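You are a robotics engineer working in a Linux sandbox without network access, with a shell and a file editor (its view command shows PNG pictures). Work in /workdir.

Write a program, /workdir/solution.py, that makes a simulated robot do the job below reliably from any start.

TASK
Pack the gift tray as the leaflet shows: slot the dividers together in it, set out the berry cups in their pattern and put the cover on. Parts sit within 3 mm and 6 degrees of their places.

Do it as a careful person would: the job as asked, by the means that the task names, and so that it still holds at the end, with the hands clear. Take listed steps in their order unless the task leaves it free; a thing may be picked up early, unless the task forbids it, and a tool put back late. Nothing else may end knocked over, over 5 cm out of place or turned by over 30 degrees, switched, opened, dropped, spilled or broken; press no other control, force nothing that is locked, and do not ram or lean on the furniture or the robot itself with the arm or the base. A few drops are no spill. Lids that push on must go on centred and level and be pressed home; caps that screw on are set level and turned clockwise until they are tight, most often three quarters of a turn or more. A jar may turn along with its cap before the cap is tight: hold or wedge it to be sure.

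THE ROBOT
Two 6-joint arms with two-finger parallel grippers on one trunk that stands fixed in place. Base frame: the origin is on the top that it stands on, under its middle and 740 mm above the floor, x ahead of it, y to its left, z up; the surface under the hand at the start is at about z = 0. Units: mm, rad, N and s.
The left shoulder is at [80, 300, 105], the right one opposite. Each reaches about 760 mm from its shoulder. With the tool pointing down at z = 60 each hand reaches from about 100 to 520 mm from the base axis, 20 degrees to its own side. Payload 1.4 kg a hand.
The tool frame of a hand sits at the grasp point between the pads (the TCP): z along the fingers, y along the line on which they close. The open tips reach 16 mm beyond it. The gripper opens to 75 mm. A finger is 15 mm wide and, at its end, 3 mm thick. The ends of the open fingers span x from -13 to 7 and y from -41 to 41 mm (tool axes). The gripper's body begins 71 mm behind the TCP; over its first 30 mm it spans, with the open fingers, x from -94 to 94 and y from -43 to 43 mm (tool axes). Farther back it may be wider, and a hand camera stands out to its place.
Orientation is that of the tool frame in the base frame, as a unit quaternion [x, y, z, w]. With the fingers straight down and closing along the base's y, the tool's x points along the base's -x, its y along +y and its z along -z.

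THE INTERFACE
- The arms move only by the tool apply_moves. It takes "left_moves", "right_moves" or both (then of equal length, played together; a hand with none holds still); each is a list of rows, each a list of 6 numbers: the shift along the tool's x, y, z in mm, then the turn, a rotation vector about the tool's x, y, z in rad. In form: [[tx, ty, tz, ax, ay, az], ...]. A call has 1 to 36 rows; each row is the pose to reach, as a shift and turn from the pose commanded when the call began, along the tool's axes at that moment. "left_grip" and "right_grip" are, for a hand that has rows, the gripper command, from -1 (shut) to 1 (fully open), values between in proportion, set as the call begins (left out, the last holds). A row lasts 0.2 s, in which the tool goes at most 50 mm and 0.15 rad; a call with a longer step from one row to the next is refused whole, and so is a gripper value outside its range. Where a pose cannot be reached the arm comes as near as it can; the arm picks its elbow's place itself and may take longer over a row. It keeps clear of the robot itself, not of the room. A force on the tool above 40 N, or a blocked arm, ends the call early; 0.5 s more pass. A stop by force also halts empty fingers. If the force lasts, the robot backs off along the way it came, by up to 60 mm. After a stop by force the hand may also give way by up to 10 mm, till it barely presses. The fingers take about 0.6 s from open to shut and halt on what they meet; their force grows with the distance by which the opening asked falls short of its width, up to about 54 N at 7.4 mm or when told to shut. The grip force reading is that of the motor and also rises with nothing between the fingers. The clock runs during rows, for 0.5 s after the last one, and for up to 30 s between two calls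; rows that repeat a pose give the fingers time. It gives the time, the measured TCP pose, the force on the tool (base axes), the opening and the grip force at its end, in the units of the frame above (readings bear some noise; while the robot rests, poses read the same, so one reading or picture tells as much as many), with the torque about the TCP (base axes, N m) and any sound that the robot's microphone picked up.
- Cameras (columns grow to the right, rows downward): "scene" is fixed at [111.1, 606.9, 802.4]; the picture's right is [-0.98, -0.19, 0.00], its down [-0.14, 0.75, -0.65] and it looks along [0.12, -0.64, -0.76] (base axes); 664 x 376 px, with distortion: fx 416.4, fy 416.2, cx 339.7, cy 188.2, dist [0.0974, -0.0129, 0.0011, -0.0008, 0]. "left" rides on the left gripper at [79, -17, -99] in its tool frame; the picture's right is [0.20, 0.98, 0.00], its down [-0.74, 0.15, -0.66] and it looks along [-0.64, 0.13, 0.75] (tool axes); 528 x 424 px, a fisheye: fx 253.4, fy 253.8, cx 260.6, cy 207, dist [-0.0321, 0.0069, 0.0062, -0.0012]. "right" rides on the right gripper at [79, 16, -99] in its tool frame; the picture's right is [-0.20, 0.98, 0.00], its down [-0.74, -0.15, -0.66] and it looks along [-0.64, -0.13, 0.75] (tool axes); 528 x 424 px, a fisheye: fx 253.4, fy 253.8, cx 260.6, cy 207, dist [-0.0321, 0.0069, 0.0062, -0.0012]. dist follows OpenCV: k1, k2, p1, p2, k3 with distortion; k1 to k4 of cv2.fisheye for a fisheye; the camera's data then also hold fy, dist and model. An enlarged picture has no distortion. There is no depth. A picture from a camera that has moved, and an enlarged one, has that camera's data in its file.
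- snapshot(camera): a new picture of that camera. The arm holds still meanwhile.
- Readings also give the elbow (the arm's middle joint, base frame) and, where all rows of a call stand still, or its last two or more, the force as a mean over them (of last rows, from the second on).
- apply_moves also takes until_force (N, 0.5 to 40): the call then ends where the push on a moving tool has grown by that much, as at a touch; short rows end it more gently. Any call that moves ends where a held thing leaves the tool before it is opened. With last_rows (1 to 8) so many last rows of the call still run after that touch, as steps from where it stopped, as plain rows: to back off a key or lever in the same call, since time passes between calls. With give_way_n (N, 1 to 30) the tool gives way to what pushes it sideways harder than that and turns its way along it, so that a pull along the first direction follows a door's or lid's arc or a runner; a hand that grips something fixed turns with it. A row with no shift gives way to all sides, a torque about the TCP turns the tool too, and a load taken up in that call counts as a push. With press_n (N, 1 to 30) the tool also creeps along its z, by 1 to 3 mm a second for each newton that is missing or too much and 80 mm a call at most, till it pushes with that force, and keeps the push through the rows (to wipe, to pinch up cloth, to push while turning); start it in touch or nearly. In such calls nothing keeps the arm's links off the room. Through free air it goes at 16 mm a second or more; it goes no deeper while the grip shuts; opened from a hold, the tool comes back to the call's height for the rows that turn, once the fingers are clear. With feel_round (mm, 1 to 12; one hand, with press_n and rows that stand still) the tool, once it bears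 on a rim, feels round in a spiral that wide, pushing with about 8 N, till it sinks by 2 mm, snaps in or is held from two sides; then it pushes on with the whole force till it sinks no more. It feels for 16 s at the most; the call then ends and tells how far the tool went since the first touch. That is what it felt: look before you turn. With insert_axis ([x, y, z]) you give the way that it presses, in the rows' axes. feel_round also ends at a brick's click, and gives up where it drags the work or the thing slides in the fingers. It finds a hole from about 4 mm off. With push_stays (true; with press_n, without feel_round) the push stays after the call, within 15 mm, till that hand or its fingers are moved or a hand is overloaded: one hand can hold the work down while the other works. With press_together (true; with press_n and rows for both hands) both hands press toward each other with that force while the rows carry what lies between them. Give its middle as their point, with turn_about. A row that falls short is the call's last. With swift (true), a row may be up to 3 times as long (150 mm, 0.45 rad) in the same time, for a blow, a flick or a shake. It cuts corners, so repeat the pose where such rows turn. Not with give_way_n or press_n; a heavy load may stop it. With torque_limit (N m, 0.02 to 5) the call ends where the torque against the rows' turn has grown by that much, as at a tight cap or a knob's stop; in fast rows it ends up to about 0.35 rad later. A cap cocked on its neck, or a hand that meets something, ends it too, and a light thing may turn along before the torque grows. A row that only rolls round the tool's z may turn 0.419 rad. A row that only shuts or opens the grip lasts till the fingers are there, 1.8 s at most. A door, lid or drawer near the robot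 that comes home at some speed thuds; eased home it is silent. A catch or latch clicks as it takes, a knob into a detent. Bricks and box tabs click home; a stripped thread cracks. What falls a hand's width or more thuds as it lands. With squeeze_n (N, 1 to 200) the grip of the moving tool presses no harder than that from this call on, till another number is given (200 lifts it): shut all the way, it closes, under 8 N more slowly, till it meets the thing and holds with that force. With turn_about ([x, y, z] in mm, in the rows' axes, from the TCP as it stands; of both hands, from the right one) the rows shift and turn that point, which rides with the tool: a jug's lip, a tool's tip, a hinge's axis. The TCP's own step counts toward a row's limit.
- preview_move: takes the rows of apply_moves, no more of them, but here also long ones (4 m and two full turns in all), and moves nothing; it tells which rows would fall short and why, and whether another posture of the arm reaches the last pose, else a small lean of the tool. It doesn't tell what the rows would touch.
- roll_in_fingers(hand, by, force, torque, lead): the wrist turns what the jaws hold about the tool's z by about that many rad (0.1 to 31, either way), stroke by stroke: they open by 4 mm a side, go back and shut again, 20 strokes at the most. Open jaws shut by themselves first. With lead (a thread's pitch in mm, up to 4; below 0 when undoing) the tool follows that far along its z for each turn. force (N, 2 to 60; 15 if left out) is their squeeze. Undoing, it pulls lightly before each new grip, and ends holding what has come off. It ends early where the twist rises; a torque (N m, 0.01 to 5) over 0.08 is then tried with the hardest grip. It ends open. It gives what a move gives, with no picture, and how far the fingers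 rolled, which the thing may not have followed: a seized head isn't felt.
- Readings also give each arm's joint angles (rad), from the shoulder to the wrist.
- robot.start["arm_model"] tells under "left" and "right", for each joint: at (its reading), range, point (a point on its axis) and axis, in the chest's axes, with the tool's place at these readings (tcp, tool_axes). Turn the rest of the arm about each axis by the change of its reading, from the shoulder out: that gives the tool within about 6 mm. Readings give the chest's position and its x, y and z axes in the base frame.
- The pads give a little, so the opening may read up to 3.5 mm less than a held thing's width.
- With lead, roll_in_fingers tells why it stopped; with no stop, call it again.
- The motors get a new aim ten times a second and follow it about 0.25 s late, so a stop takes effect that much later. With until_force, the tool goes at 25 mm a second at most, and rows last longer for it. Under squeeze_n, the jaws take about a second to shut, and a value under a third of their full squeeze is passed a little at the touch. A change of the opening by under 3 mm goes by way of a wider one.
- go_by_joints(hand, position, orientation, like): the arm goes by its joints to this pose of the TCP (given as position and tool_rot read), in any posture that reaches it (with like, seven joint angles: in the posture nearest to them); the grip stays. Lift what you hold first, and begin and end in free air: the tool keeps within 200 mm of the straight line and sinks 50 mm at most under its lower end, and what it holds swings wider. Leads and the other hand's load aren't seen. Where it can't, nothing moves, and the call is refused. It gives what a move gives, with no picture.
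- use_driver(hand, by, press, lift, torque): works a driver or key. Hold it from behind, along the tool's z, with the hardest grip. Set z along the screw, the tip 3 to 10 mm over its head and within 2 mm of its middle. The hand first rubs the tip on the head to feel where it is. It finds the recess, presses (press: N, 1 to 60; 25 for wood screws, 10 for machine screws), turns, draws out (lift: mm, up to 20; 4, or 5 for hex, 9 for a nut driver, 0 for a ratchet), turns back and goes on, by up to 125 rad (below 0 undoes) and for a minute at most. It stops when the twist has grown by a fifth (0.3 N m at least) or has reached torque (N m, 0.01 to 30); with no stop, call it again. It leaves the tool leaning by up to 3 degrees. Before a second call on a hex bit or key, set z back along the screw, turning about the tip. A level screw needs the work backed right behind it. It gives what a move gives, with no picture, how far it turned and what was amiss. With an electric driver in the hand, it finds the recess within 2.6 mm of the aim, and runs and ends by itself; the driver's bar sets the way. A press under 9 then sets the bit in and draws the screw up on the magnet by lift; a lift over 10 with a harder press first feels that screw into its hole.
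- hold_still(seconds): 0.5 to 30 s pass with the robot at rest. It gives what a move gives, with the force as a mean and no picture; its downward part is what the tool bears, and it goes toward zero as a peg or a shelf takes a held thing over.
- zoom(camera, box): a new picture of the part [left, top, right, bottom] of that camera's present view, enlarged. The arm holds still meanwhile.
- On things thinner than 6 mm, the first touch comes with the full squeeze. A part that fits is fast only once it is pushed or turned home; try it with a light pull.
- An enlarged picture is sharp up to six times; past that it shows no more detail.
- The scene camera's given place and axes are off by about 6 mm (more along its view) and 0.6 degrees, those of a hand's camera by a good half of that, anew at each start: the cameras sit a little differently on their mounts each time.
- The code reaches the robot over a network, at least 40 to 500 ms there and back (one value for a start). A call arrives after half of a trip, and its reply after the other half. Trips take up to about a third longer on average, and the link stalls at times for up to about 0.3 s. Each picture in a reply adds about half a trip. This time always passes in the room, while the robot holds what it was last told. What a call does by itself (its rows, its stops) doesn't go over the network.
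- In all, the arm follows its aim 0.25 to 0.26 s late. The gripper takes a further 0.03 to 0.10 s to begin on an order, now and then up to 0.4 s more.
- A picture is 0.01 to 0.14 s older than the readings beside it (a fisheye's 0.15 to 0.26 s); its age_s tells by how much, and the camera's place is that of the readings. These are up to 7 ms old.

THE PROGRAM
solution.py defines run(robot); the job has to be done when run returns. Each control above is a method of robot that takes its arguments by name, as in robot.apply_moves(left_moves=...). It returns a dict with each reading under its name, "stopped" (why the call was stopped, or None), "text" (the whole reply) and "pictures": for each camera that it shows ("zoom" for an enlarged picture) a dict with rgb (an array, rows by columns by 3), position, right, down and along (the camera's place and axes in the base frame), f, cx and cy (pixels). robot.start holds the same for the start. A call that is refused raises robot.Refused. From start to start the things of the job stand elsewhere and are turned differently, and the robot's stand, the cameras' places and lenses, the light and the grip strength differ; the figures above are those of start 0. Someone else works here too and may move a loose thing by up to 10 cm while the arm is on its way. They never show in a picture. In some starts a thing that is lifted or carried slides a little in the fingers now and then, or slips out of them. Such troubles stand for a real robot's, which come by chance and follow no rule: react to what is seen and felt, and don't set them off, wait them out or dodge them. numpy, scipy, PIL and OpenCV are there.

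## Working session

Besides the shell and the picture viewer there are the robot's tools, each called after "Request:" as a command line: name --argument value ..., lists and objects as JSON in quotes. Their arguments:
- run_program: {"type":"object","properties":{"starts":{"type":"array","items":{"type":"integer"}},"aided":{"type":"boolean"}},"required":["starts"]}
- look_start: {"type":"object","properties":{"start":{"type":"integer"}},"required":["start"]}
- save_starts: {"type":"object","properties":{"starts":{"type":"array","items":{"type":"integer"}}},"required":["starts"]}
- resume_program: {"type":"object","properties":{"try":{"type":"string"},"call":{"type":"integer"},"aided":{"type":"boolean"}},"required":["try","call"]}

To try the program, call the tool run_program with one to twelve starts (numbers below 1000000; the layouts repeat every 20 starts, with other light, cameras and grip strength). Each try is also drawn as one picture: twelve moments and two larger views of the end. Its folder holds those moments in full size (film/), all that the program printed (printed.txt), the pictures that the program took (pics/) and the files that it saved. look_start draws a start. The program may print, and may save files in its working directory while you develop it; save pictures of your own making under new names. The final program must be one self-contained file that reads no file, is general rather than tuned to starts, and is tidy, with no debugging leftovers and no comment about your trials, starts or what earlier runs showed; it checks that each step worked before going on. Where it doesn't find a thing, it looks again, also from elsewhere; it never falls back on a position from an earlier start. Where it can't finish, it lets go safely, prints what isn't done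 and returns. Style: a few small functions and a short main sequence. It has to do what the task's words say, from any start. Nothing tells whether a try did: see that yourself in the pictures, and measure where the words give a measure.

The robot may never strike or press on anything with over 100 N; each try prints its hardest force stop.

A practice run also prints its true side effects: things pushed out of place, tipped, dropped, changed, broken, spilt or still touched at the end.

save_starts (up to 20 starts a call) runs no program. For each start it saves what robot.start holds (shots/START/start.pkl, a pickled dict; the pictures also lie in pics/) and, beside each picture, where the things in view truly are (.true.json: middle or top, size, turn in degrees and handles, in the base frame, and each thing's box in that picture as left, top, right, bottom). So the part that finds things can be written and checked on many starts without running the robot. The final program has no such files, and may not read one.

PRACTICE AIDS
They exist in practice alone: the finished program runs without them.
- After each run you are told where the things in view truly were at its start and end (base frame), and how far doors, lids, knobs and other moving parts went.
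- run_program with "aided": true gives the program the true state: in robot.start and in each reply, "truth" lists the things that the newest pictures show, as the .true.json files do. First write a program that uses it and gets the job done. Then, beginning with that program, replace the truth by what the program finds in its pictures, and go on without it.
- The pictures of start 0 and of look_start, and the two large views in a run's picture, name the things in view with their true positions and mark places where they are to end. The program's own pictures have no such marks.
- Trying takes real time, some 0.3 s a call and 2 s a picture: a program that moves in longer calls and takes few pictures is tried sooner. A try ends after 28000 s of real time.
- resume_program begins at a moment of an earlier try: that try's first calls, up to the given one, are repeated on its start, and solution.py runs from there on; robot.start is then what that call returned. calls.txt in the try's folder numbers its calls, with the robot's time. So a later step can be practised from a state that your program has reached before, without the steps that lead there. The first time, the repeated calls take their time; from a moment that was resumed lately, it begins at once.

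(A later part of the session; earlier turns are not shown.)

```bash
cd /workdir; cat src/a_geometry.py src/b_picture.py src/c_arm.py
```

```text
"""Packs the berry gift tray: gold dividers, white dividers, berry cups, cover.

Everything is reckoned in the board's frame: origin on the table under the tray's usual place,
x away from the robot, y to its left, z up; mm and rad. The joint readings are some degrees
off, so each picture of a hand camera is matched to the tray and its board, which corrects
a model of the arm. Parts are measured in the same pictures, before, in and after the grip.
"""
import contextlib
import copy
import itertools

import cv2
import numpy as np
from numpy.linalg import inv, norm
from scipy.linalg import block_diag
from scipy.spatial.transform import Rotation

# The kit.
BOARD_Z, FLOOR_Z, RIM_Z = 12.0, 17.0, 45.0
BOARD = ((-115, -370, 0), (215, 370, BOARD_Z))
MAT = ((-112, -367.5, 0), (212.5, 367.5, BOARD_Z))
TRAY = [((-97, -97, BOARD_Z), (97, 97, FLOOR_Z)),
        ((-87, -87, FLOOR_Z), (-85, 87, RIM_Z)), ((85, -87, FLOOR_Z), (87, 87, RIM_Z)),
        ((-87, -87, FLOOR_Z), (87, -85, RIM_Z)), ((-87, 85, FLOOR_Z), (87, 87, RIM_Z))]
HOLDERS = [(-75, 255), (-30, 255), (140, 0), (185, 0)]
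HOLDER_BLOCKS = [((x - 9.3, y + end - 8, BOARD_Z), (x + 9.3, y + end + 8, BOARD_Z + 12)) for x, y in HOLDERS for end in (-62, 62)]
PITCH = 57.0


class Failed(Exception):
    """A step that did not work."""


# ---------------------------------------------------------------- geometry

def pose(shift=(0, 0, 0), turn=(0, 0, 0)):
    """4 x 4 transforms from shifts and rotation vectors."""
    shift, turn = np.broadcast_arrays(np.array(shift, float), np.array(turn, float))
    out = np.zeros(shift.shape[:-1] + (4, 4))
    out[..., :3, :3] = Rotation.from_rotvec(turn.reshape(-1, 3).copy()).as_matrix().reshape(out.shape[:-2] + (3, 3))
    out[..., :3, 3], out[..., 3, 3] = shift, 1
    return out


def pose6(x):
    return pose(x[..., :3], x[..., 3:])


def vector6(transform):
    """The inverse of pose6."""
    turn = Rotation.from_matrix(transform[..., :3, :3].reshape(-1, 3, 3)).as_rotvec()
    return np.concatenate([transform[..., :3, 3], turn.reshape(transform.shape[:-2] + (3,))], -1)


def about(axis, degrees):
    return pose(turn=np.radians(degrees) * np.eye(3)["xyz".index(axis)])


def turns(axis, degrees):
    return np.array([about(axis, angle) for angle in degrees])


def pairs(first, second):
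    """Every transform of one list followed by every one of another."""
    return (np.array(first)[:, None] @ np.array(second)).reshape(-1, 4, 4)


def moved(transform, points):
    return np.asarray(points, float) @ transform[..., :3, :3].swapaxes(-1, -2) + transform[..., None, :3, 3]


def unit(v):
    return v / (norm(v, axis=-1, keepdims=True) + 1e-12)


def raised(transform, height):
    return pose((0, 0, height)) @ transform


def gap(goal, now):
    """Shift and turn from one pose to another, in the board's axes."""
    turn = vector6(goal @ inv(now))[..., 3:]
    return np.concatenate([goal[..., :3, 3] - now[..., :3, 3], turn], -1)


def lean(transform):
    """Degrees between the pose's z and the vertical."""
    return np.degrees(np.arccos(np.clip(transform[2, 2], -1, 1)))


def spread(shift, degrees):
    """Covariance of a pose from its standard deviations."""
    return np.diag(np.r_[np.broadcast_to(shift, 3), np.radians(np.broadcast_to(degrees, 3))] ** 2 + 1e-12)


def block(low, high, rounding=0.0, frame=np.eye(4)):
    """A rounded box: its pose, its half size and the radius that is added all round."""
    return frame @ pose(np.add(low, high) / 2), np.subtract(high, low) / 2, rounding


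def rod(start, end, radius):
    across = np.cross((0, 0, 1), end - start)
    return block((0, 0, 0), (0, 0, norm(end - start)), radius, pose(start, unit(across) * np.arctan2(norm(across), (end - start)[2])))


def corners(frame, half, rounding):
    return moved(frame, (half + rounding) * list(itertools.product((-1, 1), repeat=3)))


DOWN = about("y", 180)


# ---------------------------------------------------------------- pictures

TEAL, PURPLE, WOOD, WHITE, PINK, DARK, LEAF, RED, RIBBON, BLACK, OTHER = (1 << k for k in range(11))
GOLD, ANY = WOOD | DARK, (1 << 11) - 1
NO_MATCHES = np.zeros((0, 3)), np.zeros((0, 2)), np.zeros(0), 8


def colour_labels(red, blue, light, milky):
    """One colour bit a pixel, from log(R/G), log(B/G) and the brightness. Through the milky cover, colours are faint."""
    neutral = (abs(red - 0.02) < 0.14) & (abs(blue + 0.04) < 0.15)
    around = cv2.morphologyEx(cv2.blur(light, (15, 15)), cv2.MORPH_CLOSE, np.ones((121, 121)))
    rules = [(BLACK, (light < 14) | (neutral & (light < 56))),
             (TEAL, (red < (-0.03 if milky else -0.13)) & (blue > -0.22)),
             (PURPLE, (blue > 0.22) & (red > 0.05) & (blue > red - 0.1) | milky & (blue > 0.01) & (red < 0.15)),
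             (RIBBON, (red > 0.48) & (blue > 0.08)),
             (RED, red > 0.7),
             (LEAF, (red < 0.03) & (blue < -0.33)),
             (WHITE, neutral),
             (PINK, (red > 0.15) & (blue > -0.1)),
             (DARK, (red > 0.12) & (light < around * np.clip(0.58 + 2.5 * (red + blue), 0.25, 0.8))),
             (WOOD, blue < -0.18)]
    return np.select([rule for _, rule in rules], [label for label, _ in rules], OTHER).astype(np.uint16)


def no_cast():
    return np.array([0, 0, 100.0])


class Picture:
    """A picture with its lens and colour labels. The camera's colour cast shows on the mat, the least red thing; cast sums it up."""

    def __init__(self, data, cast=None, milky=False):
        self.focal = np.array([data["f"], data.get("fy", data["f"])])
        self.centre = np.array([data["cx"], data["cy"]])
        self.fisheye = data.get("model") == "fisheye"
        self.bend = np.r_[1, data.get("dist", [0, 0])[:4 if self.fisheye else 2]][::-1]
        self.camera = pose(data["position"], Rotation.from_matrix(np.c_[data["right"], data["down"], data["along"]]).as_rotvec())
        self.rgb = cv2.GaussianBlur(data["rgb"].astype(np.float32), (0, 0), 0.6)
        logs, light = np.log(self.rgb + 4), self.rgb.mean(2)
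        red, blue = logs[..., 0] - logs[..., 1], logs[..., 2] - logs[..., 1]
        cast, plain = no_cast() if cast is None else cast, (abs(blue) < 0.3) & (light > 45)
        mat = plain & (red < min(np.percentile(np.r_[red[plain], 0], 2) + 0.1, (cast[0] + 16) / cast[2] - 0.14))
        if mat.sum() > 500 and not milky:
            cast += mat.sum() * np.array([np.median(red[mat]) + 0.24, np.median(blue[mat]), 1])
        self.labels = colour_labels(red - cast[0] / cast[2], blue - cast[1] / cast[2], light, milky)
        self.hidden = cv2.dilate((cv2.blur(light, (5, 5)) < 5).astype(np.uint8), np.ones((7, 7)))

    def pixels(self, points):
        """Where points, given in the camera's frame, appear."""
        across = np.hypot(points[..., 0], points[..., 1]) + 1e-9
        angle = np.arctan2(across, points[..., 2])
        radius = np.minimum(angle, 1.7) if self.fisheye else np.tan(np.minimum(angle, 1.0))
        return points[..., :2] * (radius * np.polyval(self.bend, radius ** 2) / across)[..., None] * self.focal + self.centre

    def rays(self, pixels):
        flat = (pixels - self.centre) / self.focal
        radius = bent = norm(flat, axis=-1, keepdims=True)
        for _ in range(6):
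            radius = bent / np.polyval(self.bend, radius ** 2)
        angle = radius if self.fisheye else np.arctan(radius)
        return np.concatenate([unit(flat) * np.sin(angle), np.cos(angle)], -1)

    def labels_at(self, pixels):
        """The labels at these pixels; 0 outside the picture and behind the gripper."""
        last = np.array(self.labels.shape[::-1]) - 1
        u, v = np.moveaxis(np.clip(np.rint(pixels), 0, last).astype(int), -1, 0)
        return self.labels[v, u] * (((pixels >= 1) & (pixels < last)).all(-1) & (self.hidden[v, u] == 0))

    def labels_on(self, points):
        return self.labels_at(self.pixels(moved(inv(self.camera), points)))

    def hide(self, points, margin):
        """Marks the pixels that a convex body with these corners, given in the camera's frame, covers."""
        hull = cv2.convexHull(np.rint(self.pixels(points)).astype(np.int32))
        cv2.fillConvexPoly(self.hidden, hull, 1)
        cv2.polylines(self.hidden, [hull], True, 1, margin)

    def without(self, blocks):
        """The same picture with these blocks hidden."""
        picture = copy.copy(self)
        picture.hidden = self.hidden.copy()
        for known in blocks:
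            picture.hide(moved(inv(self.camera), corners(*known)), 7)
        return picture

    def edges(self, pixels, normals, inner, outer, reach, by_light):
        """How far along each normal the colour turns from inner to outer, or NaN."""
        steps = np.arange(-reach - 5, reach + 5.1, 0.5)
        lines = (pixels[:, None] + steps[:, None] * normals[:, None]).astype(np.float32)
        side = (normals[:, None, ::-1] * (1, -1)).astype(np.float32)
        rgb = sum(cv2.remap(self.rgb, lines + s * side, None, cv2.INTER_LINEAR, borderMode=cv2.BORDER_REPLICATE) for s in (-1, 1)) / 2
        labels, at = self.labels_at(lines), np.arange(10, len(steps) - 10)
        slope = rgb[:, at + 1] - rgb[:, at - 1]
        light = slope @ (0.3, 0.59, 0.11)
        hue = np.hypot(slope[..., 0] - slope[..., 1], slope[..., 2] - slope[..., 1])
        alike = (inner == outer)[:, None]
        strength = np.where(alike, -light, np.hypot(hue, by_light * light))
        before, after = (np.bitwise_or.reduce([labels[:, at + s * k] for k in range(2, 9)]) for s in (-1, 1))
        fits = (before & inner[:, None] > 0) & (after & outer[:, None] > 0) & (labels[:, at - 3] > 0) & (labels[:, at + 3] > 0)
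        fits &= alike | (labels[:, at + 7] & inner[:, None] == 0) & (labels[:, at - 4] & outer[:, None] & ~inner[:, None] & (TEAL | PURPLE) == 0)
        peak = (strength >= np.roll(strength, 1, 1)) & (strength >= np.roll(strength, -1, 1)) & (strength > 3)
        score = (fits & peak) * strength * np.exp(-0.5 * (steps[at] / reach) ** 2)
        best, row = score[:, 1:-1].argmax(1) + 1, np.arange(len(pixels))
        a, b, c = (strength[row, best + k] for k in (-1, 0, 1))
        offset = steps[at[best]] + 0.5 * np.clip((a - c) / (2 * (a - 2 * b + c) - 1e-9), -0.5, 0.5)
        return np.where(score[row, best] > 0, offset, np.nan)


class Outlined:
    """A shape that is matched by the edges along its outline."""

    def matches(self, picture, seen, reach):
        """Its points, directions in the picture and where along these the points were found; and how many were sought."""
        points, normals, inner, outer = self.outline(picture, seen)
        if reach > 3:
            points, normals, inner, outer = (a[inner & outer != PURPLE] for a in (points, normals, inner, outer))
        if len(points) < 8:
            return NO_MATCHES
        pixels = picture.pixels(moved(seen, points))
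        places = (pixels * normals).sum(1) + picture.edges(pixels, normals, inner, outer, reach, self.by_light)
        found = ~np.isnan(places)
        return points[found], normals[found], places[found], len(points)


class Boxes(Outlined):
    """A thing made of coloured boxes (low corner, high corner, colour), seen against a background colour."""

    def __init__(self, boxes, background, by_light=0.0, spacing=3.0):
        self.low, self.high, self.colour = (np.array(column) for column in zip(*boxes))
        self.background, self.by_light = background, by_light
        points, along = [], []
        for low, high, axis in ((*box[:2], axis) for box in boxes for axis in range(3)):
            choices = [(low[k], high[k]) for k in range(3)]
            length = high[axis] - low[axis]
            if length > 8:
                choices[axis] = np.linspace(low[axis] + 3, high[axis] - 3, int(length / spacing))
                points += itertools.product(*choices)
                along += [np.eye(3)[axis]] * (len(points) - len(along))
        self.points, self.along = np.array(points, float), np.array(along)

    def first_hit(self, eye, rays):
        """Distance, colour and whether it is a top face, for each ray."""
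        with np.errstate(divide="ignore", invalid="ignore"):
            ends = np.array([(corner - eye) / rays[:, None] for corner in (self.low, self.high)])
        enter, leave = ends.min(0), ends.max(0).min(2)
        distance = np.where((enter.max(2) <= leave) & (leave > 0), enter.max(2), np.inf)
        row, box = np.arange(len(rays)), distance.argmin(1)
        distance, top = distance[row, box], enter[row, box].argmax(1) == 2
        missed = np.isinf(distance) | (self.colour[box] == TEAL) & ~top
        return distance, np.where(missed, self.background, self.colour[box]), top

    def outline(self, picture, seen):
        """Edge points in view, their normals in the picture and the colours on both sides."""
        eye = inv(seen)[:3, 3]
        keep = picture.labels_at(picture.pixels(moved(seen, self.points))) > 0
        keep[keep] = self.first_hit(eye, unit(self.points[keep] - eye))[0] > norm(self.points[keep] - eye, axis=1) - 0.3
        points = self.points[keep]
        pixels = picture.pixels(moved(seen, points))
        normals = unit(picture.pixels(moved(seen, points + 0.3 * self.along[keep])) - pixels)[:, ::-1] * (1, -1)
        (_, inner, top), (_, outer, outer_top) = (self.first_hit(eye, picture.rays(pixels + s * normals) @ seen[:3, :3]) for s in (-1.2, 1.2))
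        flip = np.where(inner == outer, outer_top, inner == self.background)
        keep = (inner != outer) | (inner == PURPLE) & (top != outer_top)
        normals[flip] *= -1
        return points[keep], normals[keep], np.where(flip, outer, inner)[keep], np.where(flip, inner, outer)[keep]


def fit(views, mean, cov, reaches):
    """Finds the parameters, with this prior, at which shapes match pictures. A view is a picture, a shape and a
    function from parameters to its pose in the camera. Returns them, their covariance and each view's matched share."""
    x, nudges, prior = np.array(mean, float), np.sqrt(np.diag(cov)) * 1e-3, inv(cov)
    for reach in reaches:
        matches = [shape.matches(picture, seen_at(x), reach) for picture, shape, seen_at in views]
        for scale in np.maximum(reach / np.array([2.5, 4, 6]), 0.55):
            trials = x + np.vstack([0 * x, np.diag(nudges)])
            by_view = [(picture.pixels(moved(seen_at(trials), points)) * normals).sum(-1) - places
                       for (picture, _, seen_at), (points, normals, places, _) in zip(views, matches)]
            misses = np.hstack(by_view)
            slopes, weights = ((misses[1:] - misses[0]) / nudges[:, None]).T, 0.25 / (scale ** 2 + misses[0] ** 2)
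            information = prior + slopes.T @ (slopes * weights[:, None])
            x = x - np.linalg.solve(information, slopes.T @ (weights * misses[0]) + prior @ (x - mean))
    return x, inv(information), [(abs(misses[0]) < 1.2).sum() / match[3] for misses, match in zip(by_view, matches)]


def fit_pose(pictures, shapes, guess, frame, cov, reaches):
    """A thing's pose in the board's frame, from a guess whose covariance is given in another frame; and the matched shares."""
    def seen_in(picture):
        before, after = inv(picture.camera) @ frame, inv(frame) @ guess
        return lambda x: before @ pose6(x) @ after
    x, _, shares = fit([(picture, shape, seen_in(picture)) for picture in pictures for shape in shapes], np.zeros(6), cov, reaches)
    return frame @ pose6(x) @ inv(frame) @ guess, shares


LANDMARKS = Boxes([(*MAT, TEAL)] + [(*box, GOLD) for box in HOLDER_BLOCKS], WOOD)


class Fingertips(Outlined):
    """The outline of both fingertips at an opening, in the tool's frame."""
    by_light = 1.0
    LINES = [((6.8, 1.8, 14), (6.6, 5.6, -6), 16), ((4, 0, 16.2), (-4, 0, 16.1), 5),
             ((-7.3, 0, 14), (-19.9, 0, 0), 10), ((5.2, 1, 16.9), (5.2, 2, 16.9), 4)]

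    def __init__(self, width):
        points = np.vstack([np.linspace(a, b, n) for a, b, n in self.LINES])
        ahead = points + np.vstack([np.tile(np.subtract(b, a) * 0.01, (n, 1)) for a, b, n in self.LINES])
        self.points, self.ahead, self.inside = (np.vstack([(p + (0, width / 2, 0)) * (1, s, 1) for s in (-1, 1)])
                                                for p in (points, ahead, np.tile((2.0, 1, 2), (len(points), 1))))

    def outline(self, picture, seen):
        pixels, ahead, inside = (picture.pixels(moved(seen, p)) for p in (self.points, self.ahead, self.inside))
        normals = unit(ahead - pixels)[:, ::-1] * (1, -1)
        normals *= np.sign(((inside - pixels) * normals).sum(1))[:, None]
        return self.points, normals, np.full(len(pixels), ANY), np.full(len(pixels), ANY)


def hide_gripper(picture, lens, width):
    """Marks the pixels that the fingers and the gripper's body cover."""
    tip = [(6.8, 2, 16), (5, 0, 16.5), (-5.5, 0, 16), (-5.5, 2, 16), (6.8, 7, -14), (-30, 0, -14), (6.8, 0, -14)]
    root = tip[4:] + [(10, 0, -66), (10, 27, -66), (-45, 0, -40), (-45, 12, -40)]
    parts = [(np.array(part) + (0, width / 2, 0)) * (1, s, 1) for part in (tip, root) for s in (-1, 1)]
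    parts.append([(12, y, -66) for y in range(-70, 71, 10)] + [(0, -70, -150), (0, 70, -150)])
    for part in parts:
        picture.hide(moved(inv(lens), part), 3)


def plane(xs, ys, z):
    return np.stack(np.meshgrid(xs, ys, [z], indexing="ij"), -1)[:, :, 0].astype(float)


def best_match(grid, maps, pattern, size, yaws):
    """Slides and turns a pattern (weights for each map, by x and y) over maps of a grid. Returns its best score and pose."""
    steps = np.arange(-size, size + 1) * (grid[0, 1, 1] - grid[0, 0, 1])
    best = (0, None)
    for yaw in yaws:
        x, y, _ = np.moveaxis(plane(steps, steps, 0) @ about("z", yaw)[:3, :3], -1, 0)
        score = sum(cv2.filter2D(seen.astype(np.float32), -1, weights, borderType=cv2.BORDER_CONSTANT) for seen, weights in zip(maps, pattern(x, y)))
        if score.max() > best[0]:
            best = (score.max(), pose(grid.reshape(-1, 3)[score.argmax()] * (1, 1, 0)) @ about("z", yaw))
    return best


def find_tray(pictures):
    """The tray's pose in the base frame, roughly: where a purple square lies on the teal mat."""
    def pattern(x, y):
        tray = np.maximum(abs(x), abs(y)) < 94
        mat = (x > MAT[0][0]) & (x < MAT[1][0]) & (abs(y) < MAT[1][1]) & ~tray
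        return 3.0 * tray - mat, mat - 2.0 * tray, -1.0 * (mat | tray)
    grid = plane(range(-150, 750, 6), range(-900, 900, 6), 22)
    labels = np.array([p.labels_on(grid) for p in pictures])
    score, place = best_match(grid, [(labels == colour).any(0) for colour in (PURPLE, TEAL, WOOD)], pattern, 75, range(-30, 31, 3))
    return place if score > 1200 else None


# ---------------------------------------------------------------- arms

SIDES, JOINTS = ("left", "right"), [0, 1, 3, 4, 5, 6]
FOLDED = (-0.3, 1.9, 1.35, np.pi / 2, 0)
FRICTION = np.array([5, 12, 10, 8, 7, 8]) / 1000
STAND, OFFSET, SAG, PLAY, LOCAL, TOOL = (slice(k, k + 6) for k in range(0, 36, 6))
DOUBT = np.concatenate([(25, 25, 3, 0.01, 0.01, 0.06), [0.05] * 6, [0.02] * 6, [0.002] * 6, [0.002] * 6, [1.5] * 3, [0.005] * 3])


class Arm:
    """One arm: its corrected kinematics, its camera and its moves."""

    def __init__(self, robot, side, stand):
        self.robot, self.side, self.stand = robot, side, stand
        model = {key: np.array(value, float) for key, value in robot.start["arm_model"][side].items()}
        chest = robot.start["chest position"]
        self.zero, self.limits = model["at"][JOINTS], model["range"][JOINTS].T + [[0.04], [-0.04]]
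        self.axes, self.pivots = unit(model["axis"][JOINTS]), model["point"][JOINTS] + chest
        self.twists = np.zeros((6, 4, 4))
        self.twists[:, :3, :3], self.twists[:, :3, 3] = np.cross(np.eye(3), self.axes[:, None]), np.cross(self.pivots, self.axes)
        self.end = pose(model["tcp"] + chest, Rotation.from_matrix(model["tool_axes"].T).as_rotvec())
        self.errors, self.cov = np.zeros(36), np.diag(DOUBT ** 2)
        self.joints, self.slack, self.droop = self.zero, np.zeros(6), np.zeros(6)
        self.aim = self.partner = self.load = self.hold = None
        self.note(robot.start)
        picture, self.cast = Picture(robot.start["pictures"][side]), no_cast()
        self.lens = inv(self.reading) @ picture.camera
        self.find_fingertips(picture, spread(3.5, 0.35), (18, 10, 6, 3, 2))

    def find_fingertips(self, picture, cov, reaches):
        """Corrects the camera's place on the gripper."""
        x, _, shares = fit([(picture, Fingertips(self.width), lambda x: inv(self.lens @ pose6(x)))], np.zeros(6), cov, reaches)
        if shares[0] > 0.6:
            self.lens = self.lens @ pose6(x)

    def chain(self, joints):
        """The tool, the joints' axes and their pivots in the base frame, as the readings have it."""
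        turns = (joints - self.zero)[..., None, None]
        steps = np.eye(4) + np.sin(turns) * self.twists + (1 - np.cos(turns)) * (self.twists @ self.twists)
        links = np.stack(list(itertools.accumulate(np.moveaxis(steps, -3, 0), np.matmul)), -3)
        axes, pivots = (np.einsum("...kij,kj->...ki", links[..., :3, :3], v) for v in (self.axes, self.pivots))
        return links[..., 5, :, :] @ self.end, axes, pivots + links[..., :3, 3]

    def truly(self, joints, errors=None):
        """The same in the board's frame, as they truly lie."""
        errors = self.errors if errors is None else errors
        tool, axes, pivots = self.chain(joints)
        lever = (tool[..., :3, 3] - 110 * tool[..., :3, 2])[..., None, :] - pivots
        weight = np.cross(axes, lever)[..., 2] / 300
        tool, axes, pivots = self.chain(joints + errors[..., OFFSET] + errors[..., LOCAL]
                                        + errors[..., SAG] * weight + errors[..., PLAY] * self.slack)
        stand = pose6(errors[..., STAND]) @ self.stand
        return stand @ tool @ pose6(errors[..., TOOL]), axes @ stand[..., :3, :3].swapaxes(-1, -2), moved(stand, pivots)

    @property
    def tool(self):
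        return self.truly(self.joints)[0]

    @property
    def offers(self):
        """Whether it holds a part that the other hand has to take over."""
        return self.load is not None and self.hold is Strip.BY_EDGES

    def shoulder(self):
        return self.truly(self.joints)[2][0]

    def way_out(self, tool):
        """The way up from a tool pose, which slants outward where the shoulder overhangs."""
        out = (tool[..., :3, 3] - self.shoulder()) * (1, 1, 0)
        return (0, 0, 1) + 0.7 * unit(out) * (norm(out, axis=-1, keepdims=True) < 115)

    def backed(self, tool, distance):
        """A tool pose drawn back, as nearly that way as the plane of its pads allows."""
        way, across = self.way_out(tool), tool[..., :3, 1]
        return pose(distance * unit(way - across * (way * across).sum(-1, keepdims=True))) @ tool

    def solve(self, goals, seed=None):
        """Postures that bring the tool to these poses, and how far each falls short. The turn gives way first."""
        if seed is None:
            x, y, _ = (moved(inv(self.stand), goals[:, :3, 3]) - self.pivots[0]).T
            seed = np.c_[np.arctan2(y, x) * self.axes[0, 2], np.tile((0.4, 1.2, 1.2, np.pi / 2, 0), (len(goals), 1))]
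        joints, weights = seed + np.zeros((len(goals), 6)), np.repeat([1, 60], 3)
        for _ in range(14):
            tool, axes, pivots = self.truly(joints)
            miss = gap(goals, tool) * weights
            if abs(miss).max() < 0.02:
                break
            slopes = np.concatenate([np.cross(axes, tool[:, None, :3, 3] - pivots), axes], -1) * weights
            for _ in range(2):
                step = np.linalg.solve(slopes @ slopes.swapaxes(1, 2) + 20 * np.eye(6), slopes @ miss[..., None])[..., 0]
                slopes[(joints <= self.limits[0]) & (step < 0) | (joints >= self.limits[1]) & (step > 0)] = 0
            joints = np.clip(joints + step / np.maximum(1, abs(step).max(1, keepdims=True) / 0.5), *self.limits)
        return joints, norm(miss, axis=1)

    def note(self, reply):
        """Takes in the readings of a reply."""
        joints = np.array(reply[self.side + "_joint angles"])[JOINTS]
        change, self.joints = joints - self.joints, joints
        self.slack = np.clip(self.slack + change / 0.003, -1, 1)
        keep = np.ones(36)
        keep[LOCAL] = np.exp(-abs(change) / 0.5 - 0.01)
        self.errors = self.errors * keep
        self.cov = self.cov * np.outer(keep, keep) + np.diag(DOUBT ** 2 * (1 - keep ** 2))
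        self.width = reply[self.side + "_width"]
        self.reading = pose(reply[self.side + "_position"], Rotation.from_quat(reply[self.side + "_tool_rot"]).as_rotvec())

    def look(self, tray, milky):
        """Takes a picture and corrects the arm's model by the board and the tray in it. Returns it and the tray's place."""
        picture, place = Picture(self.robot.snapshot(camera=self.side)["pictures"][self.side], self.cast, milky), tray.place
        hide_gripper(picture, self.lens, self.width)

        def board_seen(x):
            return inv(self.truly(self.joints, x[..., :36])[0] @ self.lens)
        views = [(picture, LANDMARKS, board_seen), (picture, tray.shapes[0], lambda x: board_seen(x) @ tray.place @ pose6(x[..., 36:]))]
        mean, doubt = np.r_[self.errors, np.zeros(6)], block_diag(self.cov, tray.DRIFT)
        for reaches in ((6, 3, 2), (20, 12, 6, 3, 2), (60, 40, 20, 12, 6, 3, 2))[int(self.cov[0, 0] == DOUBT[0] ** 2) * 2:]:
            x, cov, shares = fit(views, mean, doubt, reaches)
            picture.shares = np.multiply(shares, 1.8 if milky else 1)
            if sum(picture.shares) > 0.35 * np.count_nonzero(picture.shares) > 0 and (x - mean) @ np.linalg.solve(doubt, x - mean) < 70:
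                self.errors, self.cov, place = x[:36], cov[:36, :36], place @ pose6(x[36:])
                break
        else:
            picture.shares = [0, 0]
        picture.camera = self.tool @ self.lens
        return picture, place

    def play(self, rows, **options):
        """Sends rows in calls of at most 36. Tells whether they all ran."""
        if self.aim is None:
            self.aim, here = self.joints, self.chain(self.joints)[0]
            with contextlib.suppress(self.robot.Refused):
                self.robot.go_by_joints(hand=self.side, position=here[:3, 3].tolist(),
                                        orientation=Rotation.from_matrix(here[:3, :3]).as_quat().tolist())
        aims = self.paced([self.aim, *rows], 48, 0.145)
        for first in range(0, len(aims), 36):
            batch = np.array(aims[first:first + 36])
            moves = vector6(inv(self.chain(self.aim)[0]) @ self.chain(batch)[0])
            reply = self.robot.apply_moves(**{self.side + "_moves": moves.tolist()}, **options)
            self.note(reply)
            self.aim = batch[-1]
            if reply["stopped"] or "out of reach" in reply["text"]:
                self.aim = self.partner.aim = None
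                return False
        return True

    def paced(self, postures, step, turn):
        """The way through these postures in rows of at most this step and turn."""
        rows = []
        for a, b in zip(postures, postures[1:]):
            tools = self.chain(np.linspace(a, b, 9))[0]
            strides = 8 * norm(gap(tools[1:], tools[:-1]).reshape(8, 2, 3), axis=2) / (step, turn)
            rows += list(np.linspace(a, b, int(strides.max()) + 2)[1:])
        return rows

    def follow(self, postures):
        """Moves through postures. The aim leads each joint by its friction, and lets that lead go at the end."""
        reached, lead, rows = self.joints, 0, []
        for row in self.paced([self.joints, *postures], 35, 0.12):
            moving = abs(row - reached) > 0.0012
            lead = np.where(moving, np.sign(row - reached) * FRICTION, lead)
            reached = np.where(moving, row, reached)
            rows.append(reached + lead)
        return self.play(np.array([*rows, rows[-1], reached]) + self.droop)

    def glide(self, goal, step=10, sway=None):
        """Moves the tool along a straight line, or in a zigzag that sways by this shift to either side of it."""
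        start = self.tool
        shift, turn = gap(goal, start).reshape(2, 3)
        shares = np.linspace(0, 1, int(max(norm(shift) / step, norm(turn) / 0.06)) + 2)[1:, None]
        line = pose(start[:3, 3] + shares * shift, shares * turn) @ pose(turn=vector6(start)[3:])
        if np.any(sway):
            line[:-1, :3, 3] += np.outer((-1) ** np.arange(len(line) - 1), sway)
            line = np.repeat(line, 2, 0)
        return self.follow(self.solve(line, self.joints)[0])

    def off_by(self, goal, lever):
        """How far the tool is from a pose; turns count by this lever."""
        return norm(gap(goal, self.tool) * (1, 1, 0.5, lever / 2, lever / 2, lever))

    def settle(self, goal, within, lever=40):
        """Glides to a pose and trims till the tool is there, learning how far the joints droop. Tells whether it got near."""
        for trim in range(5):
            miss = self.off_by(goal, lever)
            if miss < within or miss > 6 and trim > 1 or not self.glide(goal):
                break
            self.droop = np.clip(0.6 * self.droop + 0.4 * (self.aim - self.joints), -0.015, 0.015)
        return self.off_by(goal, lever) < within + 2.5

    def grip(self, width, squeeze=200):
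        """Sets the opening. A stop halts the fingers, so they are told again."""
        for _ in range(2):
            if self.play([self.joints if self.aim is None else self.aim], squeeze_n=squeeze,
                         **{self.side + "_grip": float(np.clip(width / 37.5 - 1, -1, 1))}):
                break
```

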